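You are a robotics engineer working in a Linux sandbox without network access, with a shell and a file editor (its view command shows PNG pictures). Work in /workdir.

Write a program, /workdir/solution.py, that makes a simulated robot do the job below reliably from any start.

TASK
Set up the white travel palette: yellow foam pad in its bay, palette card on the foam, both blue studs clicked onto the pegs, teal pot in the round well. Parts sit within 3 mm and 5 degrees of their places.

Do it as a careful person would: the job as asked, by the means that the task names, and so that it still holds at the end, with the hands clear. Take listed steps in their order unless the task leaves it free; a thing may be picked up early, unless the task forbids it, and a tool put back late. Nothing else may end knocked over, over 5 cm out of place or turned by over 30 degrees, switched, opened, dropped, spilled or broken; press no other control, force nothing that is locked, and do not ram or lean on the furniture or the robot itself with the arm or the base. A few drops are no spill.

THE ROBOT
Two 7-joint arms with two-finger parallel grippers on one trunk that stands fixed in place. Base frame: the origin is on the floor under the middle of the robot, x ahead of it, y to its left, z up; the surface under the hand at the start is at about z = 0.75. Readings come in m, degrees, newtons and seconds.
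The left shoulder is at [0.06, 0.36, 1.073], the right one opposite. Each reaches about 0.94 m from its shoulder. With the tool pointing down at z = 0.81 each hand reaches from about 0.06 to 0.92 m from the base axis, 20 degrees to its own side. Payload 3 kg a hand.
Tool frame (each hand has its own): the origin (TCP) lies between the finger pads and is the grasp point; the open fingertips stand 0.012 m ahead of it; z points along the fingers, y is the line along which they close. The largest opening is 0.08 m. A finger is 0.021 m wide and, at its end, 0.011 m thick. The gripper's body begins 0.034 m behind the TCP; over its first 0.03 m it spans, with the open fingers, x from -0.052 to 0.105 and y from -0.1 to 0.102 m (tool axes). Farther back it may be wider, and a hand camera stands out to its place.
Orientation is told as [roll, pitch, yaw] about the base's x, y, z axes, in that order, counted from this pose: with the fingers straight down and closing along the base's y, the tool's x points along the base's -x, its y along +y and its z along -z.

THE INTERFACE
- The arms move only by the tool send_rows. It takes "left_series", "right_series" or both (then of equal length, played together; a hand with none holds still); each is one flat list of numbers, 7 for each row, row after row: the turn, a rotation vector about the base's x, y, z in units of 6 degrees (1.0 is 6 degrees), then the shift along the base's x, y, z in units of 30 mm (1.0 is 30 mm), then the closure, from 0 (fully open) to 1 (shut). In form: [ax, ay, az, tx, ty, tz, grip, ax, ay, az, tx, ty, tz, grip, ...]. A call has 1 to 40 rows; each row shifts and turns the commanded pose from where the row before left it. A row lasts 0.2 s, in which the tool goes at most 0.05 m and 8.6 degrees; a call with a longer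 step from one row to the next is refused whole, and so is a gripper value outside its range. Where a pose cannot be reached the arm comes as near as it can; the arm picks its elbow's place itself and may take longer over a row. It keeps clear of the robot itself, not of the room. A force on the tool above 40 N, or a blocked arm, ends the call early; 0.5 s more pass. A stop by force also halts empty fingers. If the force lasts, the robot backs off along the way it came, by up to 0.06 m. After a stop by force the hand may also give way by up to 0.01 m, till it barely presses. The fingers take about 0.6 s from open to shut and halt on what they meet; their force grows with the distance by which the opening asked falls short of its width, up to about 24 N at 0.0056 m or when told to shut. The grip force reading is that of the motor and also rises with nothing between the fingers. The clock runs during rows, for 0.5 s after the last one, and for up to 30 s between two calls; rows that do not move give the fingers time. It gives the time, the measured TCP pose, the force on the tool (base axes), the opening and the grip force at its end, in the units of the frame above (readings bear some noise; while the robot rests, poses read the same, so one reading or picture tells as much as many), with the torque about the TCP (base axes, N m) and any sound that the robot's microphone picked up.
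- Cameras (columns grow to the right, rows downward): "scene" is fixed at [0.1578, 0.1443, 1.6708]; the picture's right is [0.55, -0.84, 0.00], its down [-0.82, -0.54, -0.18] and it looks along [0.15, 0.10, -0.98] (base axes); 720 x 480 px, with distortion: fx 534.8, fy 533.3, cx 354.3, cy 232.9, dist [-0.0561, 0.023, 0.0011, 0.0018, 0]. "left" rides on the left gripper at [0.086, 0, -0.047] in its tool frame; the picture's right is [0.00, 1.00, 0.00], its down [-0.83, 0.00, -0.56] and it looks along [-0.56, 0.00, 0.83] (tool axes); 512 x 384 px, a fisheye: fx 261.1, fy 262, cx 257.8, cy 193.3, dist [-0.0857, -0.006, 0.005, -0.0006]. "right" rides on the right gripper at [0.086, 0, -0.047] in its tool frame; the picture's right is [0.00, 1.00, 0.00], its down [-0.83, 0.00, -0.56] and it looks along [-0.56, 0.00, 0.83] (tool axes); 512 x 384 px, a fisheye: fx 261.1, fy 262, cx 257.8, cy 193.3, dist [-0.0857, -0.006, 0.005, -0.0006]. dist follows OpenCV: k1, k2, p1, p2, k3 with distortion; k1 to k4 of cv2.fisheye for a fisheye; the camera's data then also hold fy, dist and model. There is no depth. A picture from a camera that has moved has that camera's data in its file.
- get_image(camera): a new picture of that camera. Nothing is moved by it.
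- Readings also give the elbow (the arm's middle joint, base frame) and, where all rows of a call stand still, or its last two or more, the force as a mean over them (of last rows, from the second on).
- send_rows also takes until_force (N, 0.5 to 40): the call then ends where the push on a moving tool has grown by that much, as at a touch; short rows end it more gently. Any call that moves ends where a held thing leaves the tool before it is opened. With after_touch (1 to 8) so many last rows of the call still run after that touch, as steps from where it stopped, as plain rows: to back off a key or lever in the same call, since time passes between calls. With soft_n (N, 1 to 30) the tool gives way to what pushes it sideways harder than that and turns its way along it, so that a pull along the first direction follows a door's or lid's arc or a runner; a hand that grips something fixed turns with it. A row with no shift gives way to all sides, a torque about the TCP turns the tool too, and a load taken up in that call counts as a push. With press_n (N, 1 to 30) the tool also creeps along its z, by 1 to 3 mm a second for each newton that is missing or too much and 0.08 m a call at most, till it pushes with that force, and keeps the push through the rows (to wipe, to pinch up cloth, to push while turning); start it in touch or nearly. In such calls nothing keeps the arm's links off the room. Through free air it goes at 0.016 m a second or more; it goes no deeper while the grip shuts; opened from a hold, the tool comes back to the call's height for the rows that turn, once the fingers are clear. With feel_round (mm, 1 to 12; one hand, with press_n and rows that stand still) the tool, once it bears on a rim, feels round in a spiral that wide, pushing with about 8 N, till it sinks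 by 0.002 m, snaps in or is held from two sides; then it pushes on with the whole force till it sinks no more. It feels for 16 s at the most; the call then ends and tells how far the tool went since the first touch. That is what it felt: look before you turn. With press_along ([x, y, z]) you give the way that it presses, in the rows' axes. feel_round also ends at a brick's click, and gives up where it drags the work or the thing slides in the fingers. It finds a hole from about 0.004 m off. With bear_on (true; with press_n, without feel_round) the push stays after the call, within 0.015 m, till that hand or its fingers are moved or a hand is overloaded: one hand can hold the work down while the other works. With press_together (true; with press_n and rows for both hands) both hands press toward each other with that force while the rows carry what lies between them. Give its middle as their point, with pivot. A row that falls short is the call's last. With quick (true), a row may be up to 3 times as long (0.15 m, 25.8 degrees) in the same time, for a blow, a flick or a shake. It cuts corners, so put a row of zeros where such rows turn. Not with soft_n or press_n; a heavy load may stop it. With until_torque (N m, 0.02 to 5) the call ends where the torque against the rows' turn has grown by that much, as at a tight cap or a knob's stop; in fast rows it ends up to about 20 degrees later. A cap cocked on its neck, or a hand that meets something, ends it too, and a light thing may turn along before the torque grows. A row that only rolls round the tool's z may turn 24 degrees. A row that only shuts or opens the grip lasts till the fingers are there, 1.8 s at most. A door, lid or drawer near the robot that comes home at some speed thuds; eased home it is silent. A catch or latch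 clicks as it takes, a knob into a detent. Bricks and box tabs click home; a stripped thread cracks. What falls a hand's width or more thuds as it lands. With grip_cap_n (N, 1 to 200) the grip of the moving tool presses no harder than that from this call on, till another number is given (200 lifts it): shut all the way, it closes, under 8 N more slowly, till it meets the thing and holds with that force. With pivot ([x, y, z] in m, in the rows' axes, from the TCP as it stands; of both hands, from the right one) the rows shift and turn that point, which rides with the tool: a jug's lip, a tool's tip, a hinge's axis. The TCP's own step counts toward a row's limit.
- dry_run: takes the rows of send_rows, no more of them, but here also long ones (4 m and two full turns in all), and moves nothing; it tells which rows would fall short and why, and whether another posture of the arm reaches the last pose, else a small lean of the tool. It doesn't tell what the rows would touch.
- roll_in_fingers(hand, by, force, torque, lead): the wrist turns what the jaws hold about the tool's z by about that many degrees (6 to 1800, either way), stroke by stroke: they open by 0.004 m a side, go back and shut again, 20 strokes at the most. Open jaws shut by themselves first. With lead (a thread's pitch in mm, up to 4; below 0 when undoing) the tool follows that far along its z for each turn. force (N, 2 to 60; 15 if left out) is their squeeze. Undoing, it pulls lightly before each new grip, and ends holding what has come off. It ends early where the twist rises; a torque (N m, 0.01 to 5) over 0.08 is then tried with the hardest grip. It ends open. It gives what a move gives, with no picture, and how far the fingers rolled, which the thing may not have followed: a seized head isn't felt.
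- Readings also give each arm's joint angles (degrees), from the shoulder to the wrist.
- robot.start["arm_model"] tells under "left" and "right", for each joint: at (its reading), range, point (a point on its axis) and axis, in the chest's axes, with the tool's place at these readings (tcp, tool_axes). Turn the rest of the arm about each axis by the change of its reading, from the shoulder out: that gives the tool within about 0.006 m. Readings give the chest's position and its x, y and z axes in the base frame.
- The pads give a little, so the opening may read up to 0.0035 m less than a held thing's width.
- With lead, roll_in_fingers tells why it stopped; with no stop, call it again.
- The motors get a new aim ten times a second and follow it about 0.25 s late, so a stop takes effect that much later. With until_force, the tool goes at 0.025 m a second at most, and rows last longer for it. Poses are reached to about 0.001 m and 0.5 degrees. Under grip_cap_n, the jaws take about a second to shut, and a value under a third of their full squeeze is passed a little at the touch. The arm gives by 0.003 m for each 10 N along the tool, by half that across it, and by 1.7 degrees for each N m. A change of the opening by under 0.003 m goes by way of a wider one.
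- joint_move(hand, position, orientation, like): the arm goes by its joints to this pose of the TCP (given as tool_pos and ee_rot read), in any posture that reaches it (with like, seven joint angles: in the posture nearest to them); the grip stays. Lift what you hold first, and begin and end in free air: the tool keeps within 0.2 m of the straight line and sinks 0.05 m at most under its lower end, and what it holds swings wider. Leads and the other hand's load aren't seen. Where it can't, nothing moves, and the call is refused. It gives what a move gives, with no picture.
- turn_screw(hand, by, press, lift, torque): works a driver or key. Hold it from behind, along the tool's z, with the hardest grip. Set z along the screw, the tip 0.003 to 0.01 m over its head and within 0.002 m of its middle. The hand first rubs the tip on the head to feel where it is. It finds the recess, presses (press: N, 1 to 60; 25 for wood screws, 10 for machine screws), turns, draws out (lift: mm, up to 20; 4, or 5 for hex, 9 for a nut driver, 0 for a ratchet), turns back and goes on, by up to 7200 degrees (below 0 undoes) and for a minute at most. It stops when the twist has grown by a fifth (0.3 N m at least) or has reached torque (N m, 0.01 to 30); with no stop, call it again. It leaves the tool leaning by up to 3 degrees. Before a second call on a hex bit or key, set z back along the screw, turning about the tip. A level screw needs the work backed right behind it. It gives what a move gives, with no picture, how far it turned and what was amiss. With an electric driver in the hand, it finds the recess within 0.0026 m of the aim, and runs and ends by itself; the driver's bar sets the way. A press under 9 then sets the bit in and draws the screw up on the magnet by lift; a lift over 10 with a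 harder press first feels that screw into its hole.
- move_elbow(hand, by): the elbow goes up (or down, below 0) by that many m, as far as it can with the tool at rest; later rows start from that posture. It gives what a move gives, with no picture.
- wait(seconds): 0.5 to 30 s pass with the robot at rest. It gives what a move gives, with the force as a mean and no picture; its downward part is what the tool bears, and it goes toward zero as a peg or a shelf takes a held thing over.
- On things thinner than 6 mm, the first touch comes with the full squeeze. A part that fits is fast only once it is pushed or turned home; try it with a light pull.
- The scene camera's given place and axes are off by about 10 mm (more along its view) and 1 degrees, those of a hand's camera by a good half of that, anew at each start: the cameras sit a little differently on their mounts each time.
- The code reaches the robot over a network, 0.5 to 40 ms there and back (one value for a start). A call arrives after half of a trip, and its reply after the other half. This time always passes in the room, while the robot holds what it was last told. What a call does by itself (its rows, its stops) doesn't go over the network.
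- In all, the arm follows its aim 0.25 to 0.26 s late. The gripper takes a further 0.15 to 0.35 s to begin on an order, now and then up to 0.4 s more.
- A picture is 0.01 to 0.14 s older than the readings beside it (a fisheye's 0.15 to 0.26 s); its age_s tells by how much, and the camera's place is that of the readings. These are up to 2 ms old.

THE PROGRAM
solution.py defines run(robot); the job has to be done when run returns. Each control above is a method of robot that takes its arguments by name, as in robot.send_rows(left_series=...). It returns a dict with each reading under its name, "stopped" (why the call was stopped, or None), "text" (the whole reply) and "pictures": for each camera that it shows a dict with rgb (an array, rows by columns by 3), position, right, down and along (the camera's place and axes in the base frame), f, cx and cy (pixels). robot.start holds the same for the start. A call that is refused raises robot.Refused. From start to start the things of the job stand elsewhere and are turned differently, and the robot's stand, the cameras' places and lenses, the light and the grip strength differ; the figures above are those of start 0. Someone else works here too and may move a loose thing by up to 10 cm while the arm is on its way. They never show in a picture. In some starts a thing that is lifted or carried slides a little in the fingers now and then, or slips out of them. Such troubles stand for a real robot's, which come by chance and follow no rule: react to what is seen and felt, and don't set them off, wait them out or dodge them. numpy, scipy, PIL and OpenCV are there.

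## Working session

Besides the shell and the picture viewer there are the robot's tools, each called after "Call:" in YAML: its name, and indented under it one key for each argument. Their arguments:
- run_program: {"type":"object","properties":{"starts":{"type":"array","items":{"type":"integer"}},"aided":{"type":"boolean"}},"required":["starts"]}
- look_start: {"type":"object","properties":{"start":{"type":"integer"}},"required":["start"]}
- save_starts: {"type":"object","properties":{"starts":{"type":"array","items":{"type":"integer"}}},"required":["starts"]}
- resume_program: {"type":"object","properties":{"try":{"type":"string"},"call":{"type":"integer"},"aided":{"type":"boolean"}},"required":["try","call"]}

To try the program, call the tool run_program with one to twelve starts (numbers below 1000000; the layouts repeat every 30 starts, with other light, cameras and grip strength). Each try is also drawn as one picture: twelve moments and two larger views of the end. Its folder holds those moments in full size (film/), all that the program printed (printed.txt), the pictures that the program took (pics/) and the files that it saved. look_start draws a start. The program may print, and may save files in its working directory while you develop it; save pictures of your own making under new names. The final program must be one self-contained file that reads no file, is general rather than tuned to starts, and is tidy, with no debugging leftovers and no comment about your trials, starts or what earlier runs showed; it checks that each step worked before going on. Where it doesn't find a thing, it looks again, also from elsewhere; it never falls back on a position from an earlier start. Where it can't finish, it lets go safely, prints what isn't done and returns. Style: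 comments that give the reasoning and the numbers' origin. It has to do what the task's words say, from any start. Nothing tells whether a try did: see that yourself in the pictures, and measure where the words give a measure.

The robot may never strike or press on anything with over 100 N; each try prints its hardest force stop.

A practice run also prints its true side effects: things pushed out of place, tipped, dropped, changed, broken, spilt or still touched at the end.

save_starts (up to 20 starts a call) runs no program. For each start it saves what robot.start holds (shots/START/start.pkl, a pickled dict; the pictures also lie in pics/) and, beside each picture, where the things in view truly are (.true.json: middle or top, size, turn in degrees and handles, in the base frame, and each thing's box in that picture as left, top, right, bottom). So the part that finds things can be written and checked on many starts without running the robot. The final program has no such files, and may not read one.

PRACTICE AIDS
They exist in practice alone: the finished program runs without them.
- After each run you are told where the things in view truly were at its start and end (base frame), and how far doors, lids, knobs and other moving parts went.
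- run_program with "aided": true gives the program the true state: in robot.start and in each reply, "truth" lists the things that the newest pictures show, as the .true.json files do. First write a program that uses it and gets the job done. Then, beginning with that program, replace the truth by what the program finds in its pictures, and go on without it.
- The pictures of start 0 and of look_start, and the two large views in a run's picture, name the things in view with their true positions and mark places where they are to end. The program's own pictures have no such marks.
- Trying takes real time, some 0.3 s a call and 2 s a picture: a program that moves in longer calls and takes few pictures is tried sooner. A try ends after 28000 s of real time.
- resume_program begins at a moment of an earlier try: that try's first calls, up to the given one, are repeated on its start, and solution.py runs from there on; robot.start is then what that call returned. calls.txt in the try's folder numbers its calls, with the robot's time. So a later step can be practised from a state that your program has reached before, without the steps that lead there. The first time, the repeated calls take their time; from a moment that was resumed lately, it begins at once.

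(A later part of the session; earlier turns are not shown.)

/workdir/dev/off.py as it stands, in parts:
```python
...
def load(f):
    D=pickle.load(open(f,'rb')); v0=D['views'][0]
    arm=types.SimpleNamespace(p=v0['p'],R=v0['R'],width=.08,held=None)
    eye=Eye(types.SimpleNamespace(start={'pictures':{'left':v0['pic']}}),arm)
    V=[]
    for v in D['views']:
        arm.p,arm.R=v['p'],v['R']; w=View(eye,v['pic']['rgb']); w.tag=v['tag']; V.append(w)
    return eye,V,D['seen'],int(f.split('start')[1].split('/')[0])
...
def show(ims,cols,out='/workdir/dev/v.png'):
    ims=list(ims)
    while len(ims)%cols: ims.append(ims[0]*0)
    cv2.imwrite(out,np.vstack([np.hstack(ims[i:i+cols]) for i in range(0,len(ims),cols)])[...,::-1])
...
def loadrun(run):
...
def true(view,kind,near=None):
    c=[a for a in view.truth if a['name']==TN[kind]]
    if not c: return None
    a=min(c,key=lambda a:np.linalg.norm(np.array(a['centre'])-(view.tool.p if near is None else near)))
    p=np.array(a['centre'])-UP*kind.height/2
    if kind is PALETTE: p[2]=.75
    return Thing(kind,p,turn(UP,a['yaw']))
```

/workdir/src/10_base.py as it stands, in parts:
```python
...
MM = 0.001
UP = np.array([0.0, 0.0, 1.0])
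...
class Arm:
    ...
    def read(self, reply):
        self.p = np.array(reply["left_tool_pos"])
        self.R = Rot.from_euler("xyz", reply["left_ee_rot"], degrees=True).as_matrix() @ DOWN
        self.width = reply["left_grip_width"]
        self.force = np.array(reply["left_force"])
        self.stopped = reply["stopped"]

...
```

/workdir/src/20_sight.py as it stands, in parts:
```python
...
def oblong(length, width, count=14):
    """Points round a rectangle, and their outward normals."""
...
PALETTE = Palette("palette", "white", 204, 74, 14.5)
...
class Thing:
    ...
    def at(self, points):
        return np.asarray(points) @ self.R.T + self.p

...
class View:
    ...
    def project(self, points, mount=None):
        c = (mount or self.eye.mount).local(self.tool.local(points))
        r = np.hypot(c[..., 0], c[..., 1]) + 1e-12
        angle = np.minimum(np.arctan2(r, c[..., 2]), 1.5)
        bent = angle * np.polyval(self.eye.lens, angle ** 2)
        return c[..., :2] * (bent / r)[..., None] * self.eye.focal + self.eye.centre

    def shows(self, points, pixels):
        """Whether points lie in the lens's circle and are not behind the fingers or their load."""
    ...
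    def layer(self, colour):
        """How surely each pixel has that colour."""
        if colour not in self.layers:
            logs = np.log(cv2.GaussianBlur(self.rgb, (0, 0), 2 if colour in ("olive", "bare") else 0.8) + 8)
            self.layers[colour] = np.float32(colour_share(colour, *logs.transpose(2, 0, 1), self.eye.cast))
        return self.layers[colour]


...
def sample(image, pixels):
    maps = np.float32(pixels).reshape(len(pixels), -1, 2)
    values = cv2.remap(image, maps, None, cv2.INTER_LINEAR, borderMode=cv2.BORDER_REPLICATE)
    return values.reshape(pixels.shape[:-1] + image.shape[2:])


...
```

```bash
cd /workdir && cat src/50_job.py; cat dev/log.py dev/off.py dev/lg.sh dev/ev.sh dev/build.sh dev/ed.py
```

```text
# ---------------------------------------------------------------- the job

class Dropped(Exception):
    """The part is no longer between the fingers."""


SQUEEZE = {FOAM: 12, CARD: 10, STUD: 200, POT: 18}      # N; the stud must stand the push onto its peg
IN_HAND = {FOAM: (8, 1, 3, 4, 6, 1), CARD: (8, 1, 3, 4, 6, 1), STUD: (3, 0.3, 1.5, 0, 3, 0), POT: (3, 0.3, 1.5, 0, 3, 0)}


class Job:
    def __init__(self, robot):
        self.arm = Arm(robot)
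        self.eye = Eye(robot, self.arm)
        self.bench = Bench(self.arm, self.eye)
        self.failed = []                # tool poses of grips that came to nothing

    @property
    def tool(self):
        return Thing(None, self.arm.p, self.arm.R)

    def missing(self):
        return [name for name in SEATS if name not in self.bench.seated]

    def work(self):
        """Always do the first step that the palette shows to be open, so whatever goes wrong
        on the way is met by looking again."""
        self.bench.calibrate()
        for _ in range(24):
            if not self.missing():
                return
            try:
                self.advance(self.missing()[0])
            except Dropped:
                self.let_go()
                self.bench.inspect()
                self.bench.survey(self.bench.overview())
        raise Stuck("too many tries")

    def advance(self, name):
        kind = SEATS[name][0]
        thing = self.locate(kind)
        grip = choose_grip(self.bench, thing, self.failed)
        if grip is None:
            raise Stuck(f"no way to grip the {kind.name}")
        if not self.pick(thing, *grip):
            return
        spot = None if self.ready_to_seat() else self.bench.free_spot(kind, self.bench.palette.p)
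        if spot:
            self.set_down(spot)
        else:
            self.seat(name)
            self.bench.inspect()

    def locate(self, kind):
        """A close look at a loose part of that kind; where there is none, a new survey."""
        for ahead in (0.1, 0.2, 0.0, None):
            for thing in sorted((t for t in self.bench.things if t.kind is kind), key=lambda t: radius(t.p)):
                found = self.bench.close_up(thing)
                if found:
                    return found
            if ahead is not None:
                self.bench.survey(self.bench.overview(ahead))
        raise Stuck(f"the {kind.name} is not to be found")

    def pick(self, thing, grip, opening):
        """Pinch the thing and lift it; False if that did not work."""
        arm, kind = self.arm, thing.kind
        arm.travel(grip.at(-0.025 * UP), grip.R)
        arm.jaws(opening)
        # It may have been moved while the arm was on its way.
        again = fit(thing, [self.eye.look()], (4, 4, 0, 0, 0, 0 if kind.is_round else 3), (10, 6, 3, 3))
        if again.match < 0.4 or np.linalg.norm(again.p - thing.p) > 3 * MM:
            self.let_go()
            return False
        self.failed.append(grip)
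        if not self.reach_down(thing, grip, opening):
            self.let_go()
            return False
        for _ in range(3):
            # A tip that catches on the bench may trip the force stop, which halts the fingers.
            arm.jaws(0, grip_cap_n=SQUEEZE[kind])
            if not arm.stopped:
                break
        self.arm.held = thing.inside(self.tool)
        self.arm.held.p[1] -= self.arm.held.middle[1]       # the fingers centre it
        if kind.is_round:
            self.arm.held.R = self.arm.held.R @ turn(UP, -bearing(self.arm.held.R.T @ [0, 1, 0]) + 90)
        self.bench.things.remove(thing)
        self.check_hold()
        arm.move(arm.aim_p + 0.018 * UP, step=0.008)
        self.measure(self.look(), IN_HAND[kind])
        self.failed.pop()
        return True

    def reach_down(self, thing, grip, opening):
        """Bring the open fingers down beside the thing, by touch; False if they land on something."""
        arm, kind = self.arm, thing.kind
        near = grip.at(-(BITE[kind][0] + 2.5) * MM * UP)
        if arm.touch(near - arm.p) or not arm.settle(near, grip.R, 0.8 * MM):
            return False
        # The card is 0.6 mm thin; where it lies on something, the tips have to rest on that too.
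        if kind is CARD and self.bench.clearance(grip.at(hand_points(opening, kind.width)), but=thing) < 0.5 * MM:
            arm.touch(grip.at(2.5 * MM * UP) - arm.p, step=1.5 * MM)
        elif not arm.touch(grip.p - arm.p):
            arm.settle(grip.p, grip.R, 0.7 * MM)
        return grip.local(arm.p)[2] > -2.5 * MM

    def check_hold(self):
        """The opening reads up to 3.5 mm under a held thing's width, less still if it is held aslant."""
        width = self.arm.held.kind.width * abs(self.arm.held.R[1, 1])
        if not width - 5 * MM < self.arm.width < self.arm.held.kind.width + 3 * MM:
            raise Dropped

    def look(self):
        self.check_hold()
        return self.eye.look()

    def measure(self, view, freedom):
        """See how the part sits in the fingers. Where it was gripped is known as well as one
        picture tells (0.5 mm, 2 degrees), so only a clear change counts."""
        part, view.load = view.load, None
        found = fit(part, [view], freedom)
        change = found.inside(part)
        if found.match > (0.15 if found.kind is CARD else 0.5):
            if np.linalg.norm(change.p * [1, 1, 0.6]) > 0.9 * MM or slope(change.R[:, 2]) > 3:
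                part = found
        self.arm.held, view.load = part.inside(view.tool), part

    def tool_for(self, goal):
        """The tool pose that puts the held part at the goal, but with the closing line level,
        so that neither finger touches down early."""
        R = goal.R @ self.arm.held.R.T
        R = turn(unit(np.cross(R[:, 1], UP)), -np.degrees(np.arcsin(R[2, 1]))) @ R
        return Thing(None, goal.p - R @ self.arm.held.p, R)

    def underside(self):
        """Points under the held part and the hand, in the tool frame."""
        kind = self.arm.held.kind
        part = lattice(kind.length, kind.width, 5 * MM)
        return np.vstack([self.arm.held.at(part[kind.covers(part[:, 0], part[:, 1], MM)]), hand_points(kind.width, kind.width)])

    def ready_to_seat(self):
        """The fingers stay on the rim, so a sheet falls the rest of the way; that lands true
        only if it is held square and close to the tips."""
        if self.arm.held.kind.is_round:
            return True
        below = -self.arm.held.local(hand_points(self.arm.held.kind.width, self.arm.held.kind.width))[:, 2].min()
        return below < 3 * MM and abs(self.arm.held.R[1, 2]) < np.sin(np.radians(4))

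    def best_way(self, goal):
        """Of the turns that leave the goal the same, the one that suits the arm and has room."""
        def cost(turned):
            tool = self.tool_for(turned)
            hand = tool.at(hand_points(goal.kind.width + 8 * MM, goal.kind.width))
            room = self.bench.clearance(hand) if goal.kind.is_round else 1
            swing = abs(yaw_and_lean(tool.p, tool.R)[0] - yaw_and_lean(self.arm.p, self.arm.R)[0])
            return 10 * (not reachable(tool.p, tool.R, 0.2)) + awkwardness(tool) + 5 * ramp(room, MM, -MM) + swing / 600

        return min((Thing(goal.kind, goal.p, goal.R @ turn(UP, yaw)) for yaw in range(0, 360, 15 if goal.kind.is_round else 180)), key=cost)

    def carry(self, tool):
        """Take the part over to above that tool pose, as low as the things on the way allow,
        so that it does not fall far if it slips out."""
        load = self.underside()
        way = [(self.arm.p, self.arm.R)] + self.arm.path(tool.p, tool.R, 0.015)
        height = 9 * MM - np.min(self.bench.clearance(np.array([p * FLAT + load @ R.T for p, R in way]), margin=6 * MM))
        height = max(height, tool.p[2] + 0.012)
        self.arm.travel(tool.p * FLAT + height * UP, tool.R, height, step=0.03)
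        self.check_hold()

    def set_down(self, spot):
        """Lay the part on the bench, to take it up again with a square grip."""
        goal = self.best_way(spot)
        self.carry(self.tool_for(goal))
        self.arm.touch(-(self.bench.clearance(self.tool.at(self.underside())) + 4 * MM) * UP)
        self.check_hold()
        self.bench.things.append(goal)
        self.let_go()

    def hover(self, name, doubt):
        """Bring the held part over its seat, and see that it has not slid nor the palette been moved."""
        bench = self.bench
        kind, place = SEATS[name]
        for _ in range(3):
            if doubt:
                bench.follow_palette()
            seat = self.best_way(Thing(kind, place).carried_by(bench.palette))
            # The card stops short, so that its end shows against the foam rather than the white rim.
            self.carry(self.tool_for(seat).moved([-8 * MM * (kind is CARD), 0, 0, 0, 0, 0]))
            view = self.look()
            self.measure(view, (8, 0, 0, 0, 0, 0) if kind is CARD else IN_HAND[kind])
            doubt = not bench.palette_stays(view)
            if not doubt:
                break
        return seat

    def seat(self, name):
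        """Put the held part in its place in the palette."""
        arm, bench = self.arm, self.bench
        kind = SEATS[name][0]
        for attempt, offset in enumerate(((0, 0), (0, 0), (1, 0), (-1, 0), (0, 1), (0, -1), (2, 0), (-2, 0))):
            seat = self.hover(name, doubt=attempt in (1, 4))
            tool = self.tool_for(seat)
            tool.p += 1.2 * MM * (offset[0] * tool.R[:, 0] + offset[1] * tool.R[:, 1]) * FLAT
            if self.push_in(tool) if kind.is_round else self.lay_in(tool):
                break
            arm.move(tool.p + 0.016 * UP, step=0.01)
        bench.things.append(self.arm.held.carried_by(self.tool))
        self.let_go()

    def lay_in(self, tool):
        """The bay is only 2.4 mm wider than the foam, and the arm wanders by 1 mm on its way down,
        so the last correction comes at the very place of letting go."""
        tips = tool.at(hand_points(self.arm.held.kind.width, self.arm.held.kind.width))[:, 2].min()
        rim = self.bench.palette.at(UP * PALETTE.height)[2]
        goal = tool.p + max(rim + 1.2 * MM - tips, MM) * UP
        self.arm.touch(goal + 4 * MM * UP - self.arm.p)
        self.arm.settle(goal + 4 * MM * UP, tool.R, 0.8 * MM)
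        self.arm.touch(goal - self.arm.p)
        self.arm.settle(goal, tool.R, 0.4 * MM)
        self.check_hold()
        return True

    def push_in(self, tool):
        """Line a round part up over its peg or well and lower it; True if it went home.
        One that stands on the peg's top or the well's rim is 8 mm too high."""
        arm, kind = self.arm, self.arm.held.kind
        above = tool.p + 10.5 * MM * UP
        arm.touch(above - arm.p)
        arm.settle(above, tool.R, 0.4 * MM)
        self.check_hold()
        arm.sounds.clear()
        # The stud snaps home at 4 N and slides in the fingers at 21 N.
        for force in (3,) if kind is POT else (8, 15):
            arm.touch((tool.p[2] - 7 * MM - arm.p[2]) * UP, force, step=1.5 * MM)
            self.check_hold()
            if "snap" in " ".join(arm.sounds):
                return True
            if arm.p[2] > tool.p[2] + 4.5 * MM:
                return False
        return True

    def let_go(self):
        """Open a little, so as not to sweep anything aside, draw back, and open fully."""
        arm = self.arm
        if self.arm.held:
            arm.jaws(self.arm.held.kind.width + 8 * MM)
            self.arm.held = None
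        arm.move(arm.aim_p - 0.03 * arm.aim_R[:, 2], step=0.012)
        arm.closure = 0.0
        arm.move(arm.aim_p * FLAT + max(arm.aim_p[2], CRUISE) * UP)


def run(robot):
    park_right_arm(robot)
    job = Job(robot)
    try:
        job.work()
    except (Stuck, robot.Refused) as trouble:
        job.let_go()
        print(f"Not done: {', '.join(job.missing())} ({trouble}).")


# ======== dev logging ========
import pickle as _pk, time as _tm, traceback as _tb
np.set_printoptions(suppress=True,linewidth=200,precision=2)
_L=open('log.txt','w'); _S=dict(views=[],truth=[],t=0,depth=0,tag='')
def _log(*a): print(f"[{_S['t']:6.1f}]"+"  "*_S['depth'],*a,file=_L,flush=True)
_NM={'palette':'travel palette','foam pad':'yellow foam pad','card':'palette card','stud':'blue press stud','pot':'teal water pot','pad rest':'pad rest','lid':'palette lid','cutting mat':'work mat'}
def _d(t):
    if t is None or isinstance(t,(bool,np.bool_,str)): return str(t)
    if isinstance(t,(tuple,list)): return '('+', '.join(_d(a) for a in t)+')'
    if isinstance(t,Kind): return t.name
    if not isinstance(t,Thing):
        try: return str(np.round(t*1000,1)) if np.ndim(t)<2 else ''
        except Exception: return '?'
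    if t.kind is None: return f"tool{(t.p*1000).round(1)} yaw {yaw_and_lean(t.p,t.R)[0]:.0f} lean {slope(t.R[:,2]):.1f} st {stretch(t.p,t.R):.3f}"
    s=f"{t.kind.name}{(t.p*1000).round(1)} y{bearing(t.R[:,0]):.1f} p{np.degrees(np.arcsin(t.R[2,0])):.1f} r{np.degrees(np.arcsin(t.R[2,1])):.1f} m{t.match:.2f}"
    c=[a for a in _S['truth'] if a['name']==_NM.get(t.kind.name)]
    if c:
        a=min(c,key=lambda a:np.linalg.norm(t.middle-a['centre'])); s+=f" ERR{((t.middle-a['centre'])*1000).round(1)} {0 if t.kind.is_round else wrap(bearing(t.R[:,0])-a['yaw'],90):.1f}"
    return s
def _wrap(cls,name,after=None,quiet=False):
    f=getattr(cls,name) if cls else globals()[name]
    def g(*a,**k):
        if not quiet: _log(name,*[_d(x) for x in a if not isinstance(x,(Job,Bench,Arm,list,View))])
        _S['depth']+=1; old=_S['tag']; _S['tag']=name
        try: r=f(*a,**k)
        except Exception as e:
            _log('!!',type(e).__name__,e); raise
        finally: _S['depth']-=1; _S['tag']=old
        if after: after(r,*a)
        elif r is not None: _log(name,'->',_d(r))
        return r
    if cls: setattr(cls,name,g)
    else: globals()[name]=g
_read=Arm.read
def _rd(self,reply):
    _read(self,reply); _S['t']=reply.get('time_s',0)
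    if reply['stopped'] or reply.get('heard'): _log('*',str(reply['stopped'])[:70],reply.get('heard',''),(self.p*1000).round(1),self.force,'w',round(self.width*1000,1))
Arm.read=_rd
def _look(self):
    r=self.robot.get_image(camera='left'); v=View(self,r['pictures']['left']['rgb']); _S['truth']=r.get('truth',[])
    _S['views'].append(dict(tag=_S['tag'],pic=r['pictures']['left'],p=self.arm.p,R=self.arm.R,width=self.arm.width,held=self.arm.held and (self.arm.held.kind.name,self.arm.held.p,self.arm.held.R),truth=_S['truth'],mount=(self.mount.p,self.mount.R),cast=self.cast))
    if _S['tag']!='views': _log('picture',len(_S['views'])-1)
    return v
Eye.look=_look
_fit=fit
def fit(*a,**k):
    r=_fit(*a,**k)
    if _S['tag'] in ('inspect','pick','seat','measure','calibrate','orient_palette','drag') and (r.match>.15 or _S['tag']!='inspect'): _log('fit',_d(r))
    return r
_wrap(Bench,'views',lambda r,*a:_log('pictures',len(_S['views'])-len(r),'..',len(_S['views'])-1),True)
_wrap(Bench,'calibrate',lambda r,b:_log('level',round(b.level*1000,2),'mount',b.eye.mount.p*1000,'cast',b.eye.cast))
_wrap(Bench,'survey',lambda r,b,*a:[_log('  ',_d(t)) for t in b.things])
_wrap(Bench,'inspect',lambda r,b:_log('seated',{k[:14]:((v.p-SEATS[k][1])*1000).round(1).tolist() for k,v in b.seated.items()}))
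for n in ('find_palette','close_up','free_spot','orient_palette','feel','palette_stays'): _wrap(Bench,n)
_wrap(Job,'measure',lambda r,j,*a:_log('held',(j.arm.held.p*1000).round(1),np.degrees(np.arcsin(j.arm.held.R[:2,2])).round(1),'w',round(j.arm.width*1000,1)),True)
_wrap(Arm,'settle',lambda r,a,p,R,*x:_log('settle',r,(a.p*1000).round(1),((a.p-p)*1000).round(1),Rot.from_matrix(a.R@R.T).as_rotvec(degrees=True)),True)
_wrap(Arm,'jaws',lambda r,a,w,*x:_log('jaws',round(w*1000,1),'->',round(a.width*1000,1),'at',(a.p*1000).round(1),a.force),True)
for n in [n for n in vars(Job) if not n.startswith('_') and n not in ('tool','missing','check_hold','look','measure','tool_for','underside','best_way','work')]: _wrap(Job,n)
_wrap(None,'choose_grip')
# checkpoints for resume_program
import os as _os, json as _js
_adv=Job.advance
def _enc(t): return None if t is None else (t.kind.name if t.kind else None,t.p,t.R,t.match)
_K={k.name:k for k in (PALETTE,FOAM,CARD,STUD,POT,REST,LID,MAT)}
def _dec(e): return None if e is None else Thing(_K.get(e[0]),e[1],e[2],e[3])
def _advance(self,name):
    b=self.bench; n=_S['calls']
    _log('=== checkpoint call',n)
    _pk.dump(dict(eye={k:v for k,v in vars(self.eye).items() if k in('focal','centre','lens','cast')},mount=_enc(self.eye.mount),level=b.level,palette=_enc(b.palette),things=[_enc(t) for t in b.things],seated={k:_enc(v) for k,v in b.seated.items()},bare=b.bare,aim=(self.arm.aim_p,self.arm.aim_R),calls=n,pics=_S['start_pics']),open(f'ck{n}.pkl','wb'))
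    return _adv(self,name)
Job.advance=_advance
_S['calls']=0
class _Count:
    def __init__(s,r): s.__dict__['r']=r
    def __getattr__(s,k):
        v=getattr(s.r,k)
        if k in('start','Refused'): return v
        def f(*a,**kw):
            _S['calls']+=1; return v(*a,**kw)
        return f
def _resume(robot):
    c=_pk.load(open(open('/workdir/dev/resume.txt').read().strip(),'rb'))
    _S['calls']=c['calls']; _S['start_pics']=c['pics']
    robot.start['pictures']=c['pics']
    def cal(b):
        vars(b.eye).update(c['eye']); b.eye.mount=_dec(c['mount']); b.level=c['level']; b.palette=_dec(c['palette']); b.things=[_dec(t) for t in c['things']]
        b.seated={k:_dec(v) for k,v in c['seated'].items()}; b.bare=c['bare']
        if np.linalg.norm(c['aim'][0]-b.arm.p)<.004: b.arm.aim_p,b.arm.aim_R=c['aim']
    Bench.calibrate=cal; globals()['park_right_arm']=lambda r:None
_run=run
def run(robot):
    t0=_tm.time(); robot=_Count(robot)
    if robot.start['time_s']>1: _resume(robot)
    else: _S['start_pics']={'left':{k:v for k,v in robot.start['pictures']['left'].items() if k!='rgb'}}
    try: (globals().get('experiment') or _run)(robot)
    except BaseException:
        _tb.print_exc(file=_L); _L.flush(); print(_tb.format_exc()[-300:])
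    finally:
        _pk.dump(dict(views=_S['views']),open('data.pkl','wb')); print('pictures',len(_S['views']),'robot s',_S['t'],'real s',round(_tm.time()-t0))
# offline harness
import sys,glob,pickle,types,time,numpy as np,cv2
np.set_printoptions(suppress=True,linewidth=200,precision=2)
for f in sorted(glob.glob('/workdir/src/*.py')): exec(compile(open(f).read(),f,'exec'))
FILES=sorted(glob.glob('/workdir/runs/01[01]_start*/data.pkl'))
def load(f):
    D=pickle.load(open(f,'rb')); v0=D['views'][0]
    arm=types.SimpleNamespace(p=v0['p'],R=v0['R'],width=.08,held=None)
    eye=Eye(types.SimpleNamespace(start={'pictures':{'left':v0['pic']}}),arm)
    V=[]
    for v in D['views']:
        arm.p,arm.R=v['p'],v['R']; w=View(eye,v['pic']['rgb']); w.tag=v['tag']; V.append(w)
    return eye,V,D['seen'],int(f.split('start')[1].split('/')[0])
def draw(view,things,box=None,zoom=1):
    im=cv2.resize(view.rgb.astype(np.uint8),None,fx=zoom,fy=zoom,interpolation=cv2.INTER_CUBIC)
    for t in things:
        for _,pts,_ in t.kind.edges(t.local(view.place)):
            for u in view.project(t.at(pts)): cv2.circle(im,tuple(int(round(a)) for a in (u+.5)*zoom-.5),1,(255,0,0),-1)
    if box is not None:
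        c=((view.project(things[0].middle)+.5)*zoom).astype(int); im=cv2.getRectSubPix(im,(box,box) if np.isscalar(box) else box,tuple(map(float,c)))
    return im
def show(ims,cols,out='/workdir/dev/v.png'):
    ims=list(ims)
    while len(ims)%cols: ims.append(ims[0]*0)
    cv2.imwrite(out,np.vstack([np.hstack(ims[i:i+cols]) for i in range(0,len(ims),cols)])[...,::-1])
def calibrated(f):
    eye,V,seen,n=load(f); t=seen['travel palette']
    pal=Thing(PALETTE,[t['centre'][0]+.003,t['centre'][1]-.002,.75],turn(UP,t['yaw']+1))
    pal=fit(pal,V[2:6],(20,20,0,0,0,10),(24,24,12,6,3),mount_freedom=(8,8,8,1,1,1))
    pal=fit(pal,V[1:],(20,20,0,0,0,10),(6,3,3),mount_freedom=(8,8,8,1,1,1))
    eye.balance(V[2:6],pal.at(oblong(.26,.13,40)[0]))
    for v in V: v.layers={}
    return eye,V,seen,n,pal
def ortho(v,c,yaw,z,w,h,res):
    u,t=np.meshgrid(np.arange(-w/2,w/2,res),-np.arange(-h/2,h/2,res))
    X=np.stack([u,t,0*u],-1)@turn(UP,yaw).T+[c[0],c[1],z]
    px=v.project(X).astype(np.float32)
    return cv2.remap(v.rgb,px[...,0],px[...,1],cv2.INTER_CUBIC).clip(0,255).astype(np.uint8)

NAMES={'palette':['travel palette'],'foam pad':['yellow foam pad'],'card':['palette card'],'stud':['stud0','stud1'],'pot':['teal water pot'],'pad rest':['pad rest'],'lid':['palette lid'],'cutting mat':['work mat']}
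def err(t,seen):
    c=[seen[k] for k in NAMES[t.kind.name] if k in seen]
    if not c: return np.full(3,999.),0,0
    tr=min(c,key=lambda a:np.linalg.norm(np.array(a['centre'])-t.middle))
    return (t.middle-tr['centre'])*1000, 0 if t.kind.is_round else wrap(bearing(t.R[:,0])-tr['yaw']-(90 if t.kind is REST else 0),180), tr['tilt']

def loadrun(run):
    D=pickle.load(open(f'/workdir/runs/{run}/data.pkl','rb'))['views']; v0=D[0]
    arm=types.SimpleNamespace(p=v0['p'],R=v0['R'],width=.08,held=None)
    eye=Eye(types.SimpleNamespace(start={'pictures':{'left':v0['pic']}}),arm)
    eye.mount=Thing(None,*D[-1]['mount']); eye.cast=D[-1]['cast']; V=[]
    for v in D:
        h=v.get('held'); arm.held=h and Thing({k.name:k for k in (FOAM,CARD,STUD,POT)}[h[0]],h[1],h[2])
        arm.p,arm.R,arm.width=v['p'],v['R'],v['width']; w=View(eye,v['pic']['rgb']); w.tag=v['tag']; w.truth=v['truth']; V.append(w)
    return V
TN={PALETTE:'travel palette',FOAM:'yellow foam pad',CARD:'palette card',STUD:'blue press stud',POT:'teal water pot',REST:'pad rest',LID:'palette lid'}
def true(view,kind,near=None):
    c=[a for a in view.truth if a['name']==TN[kind]]
    if not c: return None
    a=min(c,key=lambda a:np.linalg.norm(np.array(a['centre'])-(view.tool.p if near is None else near)))
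    p=np.array(a['centre'])-UP*kind.height/2
    if kind is PALETTE: p[2]=.75
    return Thing(kind,p,turn(UP,a['yaw']))
#!/bin/bash
# dev/lg.sh RUN from_t to_t : compact log
awk -v a=${2:-0} -v b=${3:-99999} '{t=substr($0,2,6)+0; if (t>=a && t<=b) print}' /workdir/runs/$1/log.txt | grep -v -E 'ready_to_seat$|locate|^\S+ +\S* +choose_grip [a-z]|close_up [a-z]|pick -> True|let_go$|ready_to_seat -> True|  pick [a-z]|free_spot [a-z]|jaws (6|8|3|2|4)[0-9]\.|inspect$' | sed -E 's/stopped in row [0-9]+ \(left hand\): the force on the tool changed by as muc?h? */touch /; s/ +/ /g; s/\[ /[/g; s/ p-?0\.0 r-?0\.0//' | cut -c1-170
#!/bin/bash
# notable events only
for r in "$@"; do echo "== $r"; grep -E 'advance|-> False|!!|set_down|survey$|passed its limit|thud|pop|find_palette$|close_up -> None|blocked|Traceback|drag|settle False' /workdir/runs/$r/log.txt | sed -E 's/ +/ /g; s/\[ /[/g; s/advance (foam|card|pot).*/\1/; s/advance stud on the (.....).*/\1/; s/ -> False/-/; s/set_down.*/set_down/; s/^\[([0-9]+)\.[0-9]\] /\1:/' | cut -c1-60 | tr '\n' ' '; echo; done
#!/bin/bash
cd /workdir; cat src/*.py "$@" > solution.py; python3 -m py_compile solution.py
def sub(path,old,new):
    path='/workdir/'+path; s=open(path).read(); assert s.count(old)==1,(path,old[:60],s.count(old)); open(path,'w').write(s.replace(old,new))
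def between(path,a,b,new):
    path='/workdir/'+path; s=open(path).read(); i=s.index(a); j=s.index(b,i) if b else len(s); open(path,'w').write(s[:i]+new+s[j:])
```

```bash
cd /workdir; ls runs; ls runs/016_start68 runs/016_start68/film; cat runs/016_start68/printed.txt
```

```text
002_start1
004_start4
005_start4
006_start4
007_start20
008_start20
009_start18
010_start0
010_start1
010_start29
011_start32
011_start33
011_start36
011_start37
011_start39
011_start42
011_start43
011_start45
011_start52
011_start54
011_start56
011_start57
012_start20
012_start36
013_start20
013_start36
014_start20
015_start20
015_start36
015_start39
015_start44
016_start60
016_start61
016_start62
016_start63
016_start65
016_start68
runs/016_start68:
calls.txt
ck102.pkl
ck140.pkl
ck28.pkl
ck67.pkl
data.pkl
film
film.png
log.txt
pics
printed.txt
solution.py

runs/016_start68/film:
00_0s.png
01_23s.png
02_46s.png
03_66s.png
04_91s.png
05_105s.png
06_129s.png
07_146s.png
08_171s.png
09_206s.png
10_230s.png
11_267s.png
Not done: card on the foam, stud on the outer peg, stud on the inner peg, pot in the well (no view of it is in reach).
pictures 48 robot s 267.4 real s 344
```

View /workdir/start0/pics/000_scene.png

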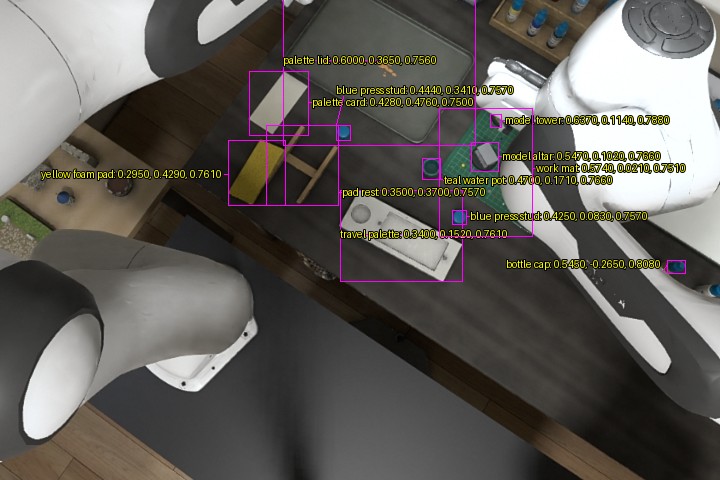

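```bash
cd /workdir && dev/lg.sh 016_start68 140 999; cat dev/sheet.py; python3 - <<'E'
import pickle
D=pickle.load(open('runs/016_start68/data.pkl','rb'))['views']
print([(i,v['tag']) for i,v in enumerate(D)])
for a in D[-8]['truth']: print(a)
E
```

```text
[147.4] picture 28
[147.4] fit foam pad[731. 112.6 749.1] y170.6 p0.5 r-2.1 m0.88 ERR[1. -0.6 -1.9] 0.6
[147.4] reach_down foam pad[730. 112.8 749.2] y170.7 p0.5 r-2.1 m0.91 ERR[0.1 -0.3 -1.9] 0.7 tool[730.1 112.3 763.8] yaw -9 lean 2.2 st 0.637 67.0
[150.7] settle True [730.2 112.3 771. ] [0.1 0.3 0.2] [0.16 -0.06 -0.09]
[152.7] * touch [730.3 112.4 764. ] [-0.2 0.5 -0.4] w 66.6
[152.7] reach_down -> True
[154.2] jaws 0 -> 54.5 at [730.3 112.4 764. ] [0.4 1.1 -0.4]
[155.5] picture 29
[155.5] fit foam pad[730.1 112.2 768.4] y170.7 p-0.2 r-0.1 m1.00 ERR[0.1 0.2 0.4] -0.3
[155.5] held [-0.3 -0.1 13.2] [0.7 2.2] w 54.5
[155.5] seat foam pad in its bay
[155.5] hover foam pad in its bay
[155.5] carry tool[622.7 189.2 771.2] yaw -88 lean 0.7 st 0.509
[159.0] picture 30
[159.0] fit foam pad[624.3 190.4 781.6] y92.0 p-0.1 r2.6 m1.00 ERR[0.4 -0.5 0.6] -0.0
[159.0] held [-0.3 -0.1 13.2] [0.7 2.2] w 54.5
[159.0] palette_stays
[159.0] palette_stays -> True
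[159.0] hover -> foam pad[622.6 189. 758. ] y91.7 m0.00 ERR[-1.4 -2. -23. ] -0.3
[159.0] lay_in tool[622.7 189.2 771.2] yaw -88 lean 0.7 st 0.509
[162.5] settle True [622.6 189.5 782.1] [-0.1 0.3 0.3] [0.21 -0.09 -0.18]
[163.7] settle True [622.4 189. 778.1] [-0.3 -0.2 0.3] [0.1 0. -0.18]
[163.7] lay_in -> True
[178.6] pictures 31 .. 33
[178.6] fit palette[623.5 166.6 750. ] y-88.3 m1.00 ERR[-0.5 -0.4 -3.8] -0.3
[178.6] fit foam pad[621.8 189.9 760.2] y-87.7 p1.1 r0.6 m0.87 ERR[-0.3 -0.1 2.2] 0.3
[178.6] feel [622.8 188.9 764. ] 
[190.1] * touch [623.6 189.6 776. ] [0. -0.5 -0.7] w 24.1
[192.8] feel -> 0.0
[192.8] seated {'foam pad in it': [-1.0, -1.0, 0.0]}
[192.8] === checkpoint call 102
[192.8] advance card on the foam
[205.7] pictures 34 .. 36
[205.7] close_up -> card[735.4 141.8 750. ] y61.0 m1.00 ERR[0.4 -0.2 0.3] -0.0
[205.7] choose_grip -> (tool[735.4 141.8 762. ] yaw -119 lean 0.0 st 0.630, 66.0)
[215.5] picture 37
[215.5] fit card[735.4 141.5 750. ] y61.0 m1.00 ERR[0.4 -0.5 0.3] -0.0
[215.5] reach_down card[735.4 141.8 750. ] y61.0 m1.00 ERR[0.4 -0.2 0.3] -0.0 tool[735.4 141.8 762. ] yaw -119 lean 0.0 st 0.630 66.0
[219.8] settle True [735. 141.8 766.4] [-0.4 0. -0.1] [-0.21 0.23 0.1 ]
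[221.4] * touch [735.2 141.6 762.1] [0.4 -0.2 0.3] w 66.0
[221.4] reach_down -> True
[223.2] jaws 0 -> 53.5 at [735.1 141.5 762.1] [-0.3 0.3 -0.5]
[224.5] picture 38
[224.5] fit card[736.3 142.7 768.6] y61.1 p-0.3 r0.1 m0.88 ERR[0.3 -0.3 0.9] 0.1
[224.5] held [0.4 0. 12.1] [-0.3 -0. ] w 53.5
[224.5] seat card on the foam
[224.5] hover card on the foam
[224.5] carry tool[623.1 180.5 776.1] yaw -88 lean 0.3 st 0.510
[227.2] * stopped in row 8 (left hand): the held thing left the tool; the comman [622.6 182.2 793.8] [0. -0.1 -0.2] w 41.4
[227.2] !! Dropped 
[227.2] !! Dropped 
[227.2] !! Dropped 
[227.2] !! Dropped 
[241.8] pictures 39 .. 41
[241.8] fit palette[623.7 166.9 750. ] y-88.3 m1.00 ERR[-0.3 -0.1 -3.8] -0.3
[241.8] seated {'foam pad in it': [-1.0, -1.0, 0.0]}
[258.5] pictures 42 .. 47
[258.5] survey
[258.5] card[1129.9 282.8 760.3] y82.6 p-4.7 r-12.8 m0.72 ERR[506.8 99.9 -8.4] -9.4
[258.5] stud[745.4 263.3 750. ] y0.0 m0.95 ERR[0.4 0.3 -0. ] 0.0
[258.5] stud[540.4 240.4 750.8] y0.0 m0.88 ERR[0.4 -0.6 0.8] 0.0
[258.5] pot[577.9 -29.9 749.7] y0.0 m0.78 ERR[-0.1 0.1 -0.3] 0.0
[258.5] pad rest[650.1 341.5 750. ] y0.2 m0.90 ERR[0.1 -0.5 0. ] 0.2
[258.5] lid[938.6 314.2 750. ] y97.2 m0.67
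[258.5] cutting mat[890. -35. 750.] y-88.1 m0.00 ERR[-5. 5. 0.5] 1.9
[258.5] === checkpoint call 140
[258.5] advance card on the foam
[258.5] !! Stuck no view of it is in reach
[258.5] !! Stuck no view of it is in reach
[258.5] !! Stuck no view of it is in reach
[258.5] !! Stuck no view of it is in reach
import sys,pickle,numpy as np,cv2
d=pickle.load(open(sys.argv[1],'rb'))['views']; sc=float(sys.argv[2]); cols=int(sys.argv[3])
idx=[int(a) for a in sys.argv[4:]] or range(len(d))
ims=[]
for i in idx:
    im=cv2.resize(d[i]['pic']['rgb'],None,fx=sc,fy=sc,interpolation=cv2.INTER_AREA); cv2.putText(im,f"{i} {d[i].get('tag','')}",(3,12),0,0.4,(255,0,0)); ims.append(im)
while len(ims)%cols: ims.append(ims[0]*0)
cv2.imwrite('/workdir/dev/v.png',np.vstack([np.hstack(ims[i:i+cols]) for i in range(0,len(ims),cols)])[...,::-1])
[(0, 'views'), (1, 'views'), (2, 'views'), (3, 'views'), (4, 'views'), (5, 'views'), (6, 'views'), (7, 'views'), (8, 'views'), (9, 'views'), (10, 'views'), (11, 'views'), (12, 'views'), (13, 'views'), (14, 'pick'), (15, 'pick'), (16, 'views'), (17, 'views'), (18, 'views'), (19, 'views'), (20, 'views'), (21, 'views'), (22, 'views'), (23, 'views'), (24, 'views'), (25, 'views'), (26, 'views'), (27, 'views'), (28, 'pick'), (29, 'pick'), (30, 'hover'), (31, 'views'), (32, 'views'), (33, 'views'), (34, 'views'), (35, 'views'), (36, 'views'), (37, 'pick'), (38, 'pick'), (39, 'views'), (40, 'views'), (41, 'views'), (42, 'views'), (43, 'views'), (44, 'views'), (45, 'views'), (46, 'views'), (47, 'views')]
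{'name': 'travel palette', 'centre': [0.624, 0.167, 0.761], 'size': [0.204, 0.074, 0.023], 'yaw': -88.0, 'tilt': 0, 'foot_top_z': [0.75, 0.773]}
{'name': 'yellow foam pad', 'centre': [0.622, 0.189, 0.761], 'size': [0.115, 0.055, 0.006], 'yaw': -88.0, 'tilt': 0, 'foot_top_z': [0.758, 0.764]}
{'name': 'palette card', 'centre': [0.623, 0.183, 0.769], 'size': [0.114, 0.054, 0.001], 'yaw': -88.0, 'tilt': 4, 'foot_top_z': [0.764, 0.773]}
{'name': 'teal water pot', 'centre': [0.578, -0.03, 0.765], 'size': [0.032, 0.032, 0.03], 'yaw': -168.0, 'tilt': 0, 'foot_top_z': [0.75, 0.78]}
{'name': 'blue press stud', 'centre': [0.54, 0.241, 0.757], 'size': [0.024, 0.024, 0.014], 'yaw': -32.0, 'tilt': 0, 'foot_top_z': [0.75, 0.764]}
{'name': 'blue press stud', 'centre': [0.745, 0.263, 0.757], 'size': [0.024, 0.024, 0.014], 'yaw': 160.0, 'tilt': 0, 'foot_top_z': [0.75, 0.764]}
{'name': 'pad rest', 'centre': [0.65, 0.342, 0.757], 'size': [0.08, 0.124, 0.014], 'yaw': -90.0, 'tilt': 0, 'foot_top_z': [0.75, 0.764]}
{'name': 'model altar', 'centre': [0.865, 0.04, 0.766], 'size': [0.05, 0.05, 0.026], 'yaw': -118.0, 'tilt': 0, 'foot_top_z': [0.753, 0.779]}
{'name': 'model barrel', 'centre': [0.828, -0.062, 0.77], 'size': [0.032, 0.032, 0.034], 'yaw': -90.0, 'tilt': 0, 'foot_top_z': [0.753, 0.786]}
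{'name': 'top desk drawer unit drawer', 'centre': [0.698, 0.26, 0.537], 'handles': [[0.54, 0.26, 0.552]], 'moves': 'slides', 'axis': [-1.0, 0.0, 0.0], 'now': 0.0, 'shut_open': [0.0, 0.315]}
{'name': 'model tower', 'centre': [0.955, 0.055, 0.788], 'size': [0.05, 0.05, 0.07], 'yaw': -90.0, 'tilt': 0, 'foot_top_z': [0.753, 0.822]}
{'name': 'work mat', 'centre': [0.895, -0.04, 0.751], 'size': [0.27, 0.2, 0.003], 'yaw': -90.0, 'tilt': 0, 'foot_top_z': [0.75, 0.753]}
{'name': 'palette lid', 'centre': [0.94, 0.315, 0.756], 'size': [0.308, 0.212, 0.012], 'yaw': -83.0, 'tilt': 0, 'foot_top_z': [0.75, 0.762]}
{'name': 'model wall', 'centre': [0.925, -0.038, 0.77], 'size': [0.062, 0.026, 0.034], 'yaw': -66.0, 'tilt': 0, 'foot_top_z': [0.753, 0.787]}
{'name': 'model crate', 'centre': [0.85, -0.135, 0.767], 'size': [0.04, 0.04, 0.028], 'yaw': -78.0, 'tilt': 0, 'foot_top_z': [0.753, 0.78]}
{'name': 'second desk drawer unit drawer', 'centre': [0.698, 0.26, 0.441], 'handles': [[0.54, 0.26, 0.456]], 'moves': 'slides', 'axis': [-1.0, 0.0, 0.0], 'now': 0.0, 'shut_open': [0.0, 0.315]}
```

```bash
cd /workdir && python3 dev/sheet.py runs/016_start68/data.pkl 0.8 3 39 40 41 42 43 44 45 46 47
```

```text
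(no output)
```

View /workdir/dev/v.png

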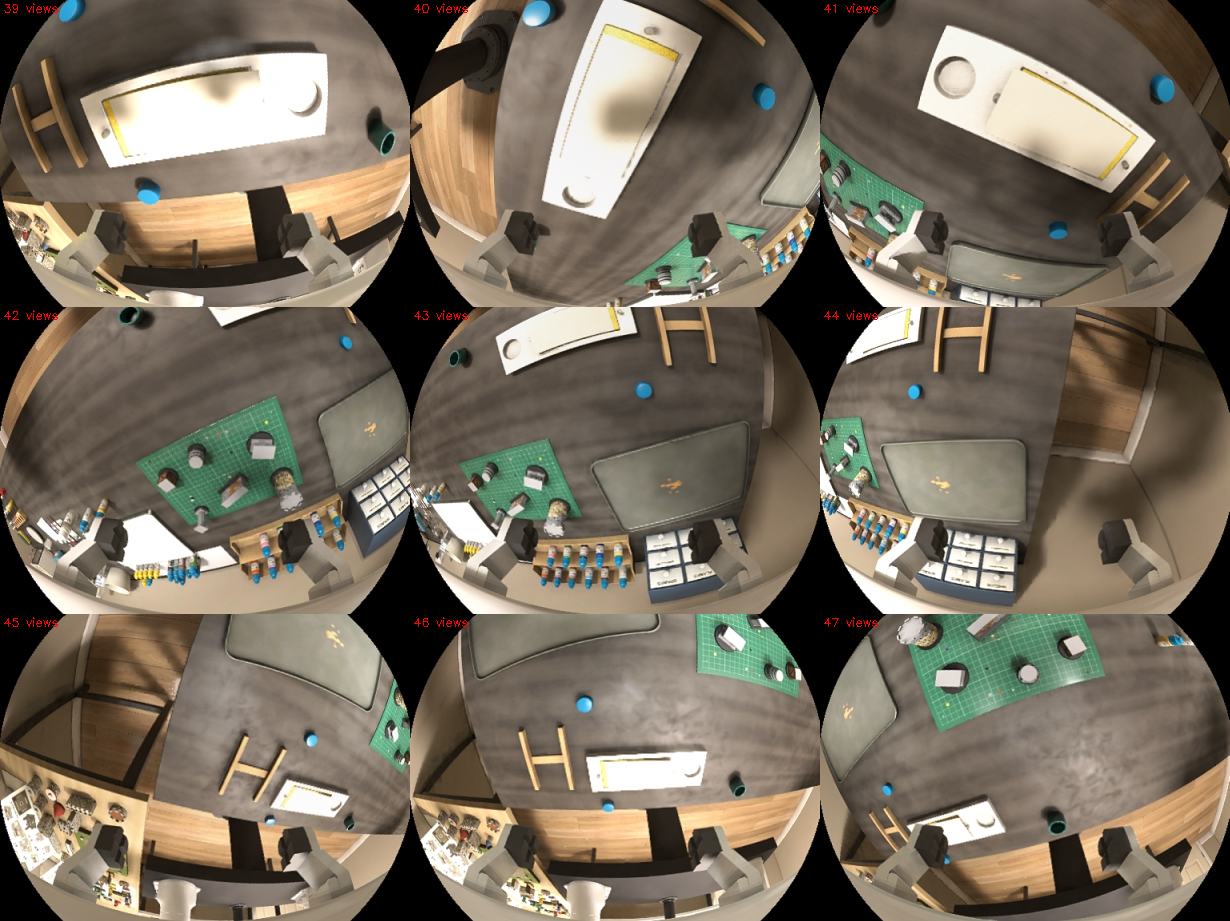

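```bash
cd /workdir && cat > dev/r1.py <<'E'
exec(open('/workdir/dev/off.py').read())
ims=[]
for run,idx in (('016_start62',[52]),('016_start63',[25,60]),('016_start65',[33]),('016_start68',[30])):
    V=loadrun(run)
    for i in idx:
        v=V[i]; pal=true(v,PALETTE); im=v.rgb.astype(np.uint8).copy()
        points, normals = oblong(PALETTE.length, PALETTE.width)
        inner = pal.at(points - 4 * MM * normals + UP * PALETTE.height)
        outer = pal.at(points + 9 * MM * normals + UP * PALETTE.height / 2)
        seen = v.shows(inner, v.project(inner)) & v.shows(outer, v.project(outer))
        step = sample(v.layer("white"), v.project(inner)) - sample(v.layer("white"), v.project(outer))
        for a,b,s,st in zip(v.project(inner),v.project(outer),seen,step):
            if s: cv2.line(im,tuple(a.astype(int).tolist()),tuple(b.astype(int).tolist()),(0,255,0) if st>.3 else (255,0,0))
        ims.append(im)
V=loadrun('016_start65')
print([(i,v.tag) for i,v in enumerate(V) if v.tag!='views'])
show(ims,3)
E
python3 dev/r1.py; dev/lg.sh 016_start65 375 435
```

```text
[(14, 'pick'), (15, 'pick'), (16, 'hover'), (23, 'pick'), (27, 'pick'), (31, 'pick'), (32, 'pick'), (33, 'hover'), (37, 'hover'), (41, 'hover'), (48, 'pick'), (49, 'pick'), (50, 'hover'), (57, 'pick'), (70, 'pick'), (71, 'pick'), (72, 'hover'), (76, 'hover'), (77, 'hover'), (78, 'hover'), (85, 'pick'), (86, 'pick'), (99, 'pick'), (100, 'pick'), (101, 'hover')]
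[376.9] pictures 67 .. 69
[376.9] close_up -> stud[805.7 205.8 750. ] y0.0 m0.97 ERR[-0.3 -0.2 0. ] 0.0
[376.9] choose_grip -> (tool[805.7 205.8 764.5] yaw -75 lean 0.0 st 0.681, 36.0)
[384.3] picture 70
[384.3] fit stud[805.6 205.8 750. ] y0.0 m0.95 ERR[-0.4 -0.2 0. ] 0.0
[384.3] reach_down stud[805.7 205.8 750. ] y0.0 m0.97 ERR[-0.3 -0.2 0. ] 0.0 tool[805.7 205.8 764.5] yaw -75 lean 0.0 st 0.681 36.0
[386.6] settle True [805.6 206.1 779. ] [-0.1 0.3 0.5] [0. 0. 0.]
[388.7] settle True [805.5 206.1 763.7] [-0.2 0.3 -0.8] [0. 0. 0.]
[388.7] reach_down -> True
[390.0] jaws 0 -> 22.8 at [805.5 206.1 763.6] [0.1 -0.2 0.3]
[391.4] picture 71
[391.4] fit stud[805.9 205.3 767.2] y75.0 p3.5 r0.0 m0.80 ERR[-0.2 -2.1 -0.8] 0.0
[391.4] held [-1.3 -0.2 14.4] [-3. -1.7] w 22.8
[391.4] seat stud on the inner peg
[391.4] hover stud on the inner peg
[391.4] carry tool[619.5 136.2 779.3] yaw -75 lean 3.0 st 0.515
[394.2] picture 72
[394.2] fit stud[621.4 135. 780.8] y75.4 p-0.4 r-1.8 m0.75 ERR[0.2 -2.9 -1.2] 0.0
[394.2] held [-2.5 -0.4 15.3] [-1.8 -1. ] w 22.7
[394.2] palette_stays
[394.2] palette_stays -> True
[394.2] hover -> stud[619.8 134.1 765. ] y75.4 m0.00 ERR[-1.2 -3.9 -17. ] 0.0
[394.2] push_in tool[619.4 137.1 780.2] yaw -75 lean 1.8 st 0.517
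[397.1] settle True [619.1 136.9 790.5] [-0.3 -0.2 -0.2] [0.01 0. 0.02]
[399.1] * touch [619.9 137.6 786.3] [-0.4 0. 0.5] w 22.7
[399.1] push_in -> False
[400.0] hover stud on the inner peg
[411.6] pictures 73 .. 75
[411.6] carry tool[618.8 137. 780.2] yaw -75 lean 1.8 st 0.517
[415.5] picture 76
[415.5] fit stud[619. 134.4 780.9] y75.0 p0.9 r-0.9 m0.78 ERR[-0.1 -3.6 -2.1] 0.0
[415.5] held [-2.5 -0.4 15.3] [-1.8 -1. ] w 22.7
[415.5] palette_stays
[415.5] palette_stays -> True
[415.5] hover -> stud[619.2 134. 765. ] y75.2 m0.00 ERR[0.2 -4. -18. ] 0.0
[415.5] push_in tool[618.8 137. 780.2] yaw -75 lean 1.8 st 0.517
[417.4] settle True [618.7 137. 790.4] [-0.1 0. -0.3] [-0.11 0.07 0.23]
[419.4] * touch [618.4 137.7 786.2] [1. 1.2 0.8] w 22.7
[419.4] push_in -> False
[420.3] hover stud on the inner peg
[420.3] carry tool[618.8 137. 780.2] yaw -75 lean 1.8 st 0.517
[421.5] picture 77
[421.5] fit stud[618.3 133.5 782.1] y74.9 p0.9 r-1.1 m0.85 ERR[0.1 -3.6 -1.9] 0.0
[421.5] held [-2.5 -0.4 15.3] [-1.8 -1. ] w 22.7
[421.5] palette_stays
[421.5] palette_stays -> True
[421.5] hover -> stud[619.2 134. 765. ] y75.2 m0.00 ERR[1.2 -3. -19. ] 0.0
[421.5] push_in tool[618.5 138.1 780.2] yaw -75 lean 1.8 st 0.516
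[425.9] settle True [618.6 138.1 790.8] [0.1 -0. 0.1] [-0.13 0.17 -0.27]
[427.8] * touch [619.7 137.8 786.2] [-0.4 0.3 0.1] w 22.7
[427.8] push_in -> False
[428.9] hover stud on the inner peg
[428.9] carry tool[618.8 137. 780.2] yaw -75 lean 1.8 st 0.517
[430.1] picture 78
[430.1] fit stud[617.1 133.1 781.1] y75.4 p0.0 r-1.2 m0.88 ERR[-0.1 -3.9 -1.9] 0.0
[430.1] held [-3.4 -0.6 15.9] [-1.3 -0.7] w 22.7
[430.1] palette_stays
[430.1] palette_stays -> True
[430.1] hover -> stud[619.2 134. 765. ] y75.2 m0.00 ERR[2.2 -3. -18. ] 0.0
[430.1] push_in tool[619.1 136.6 780.8] yaw -75 lean 1.3 st 0.518
```

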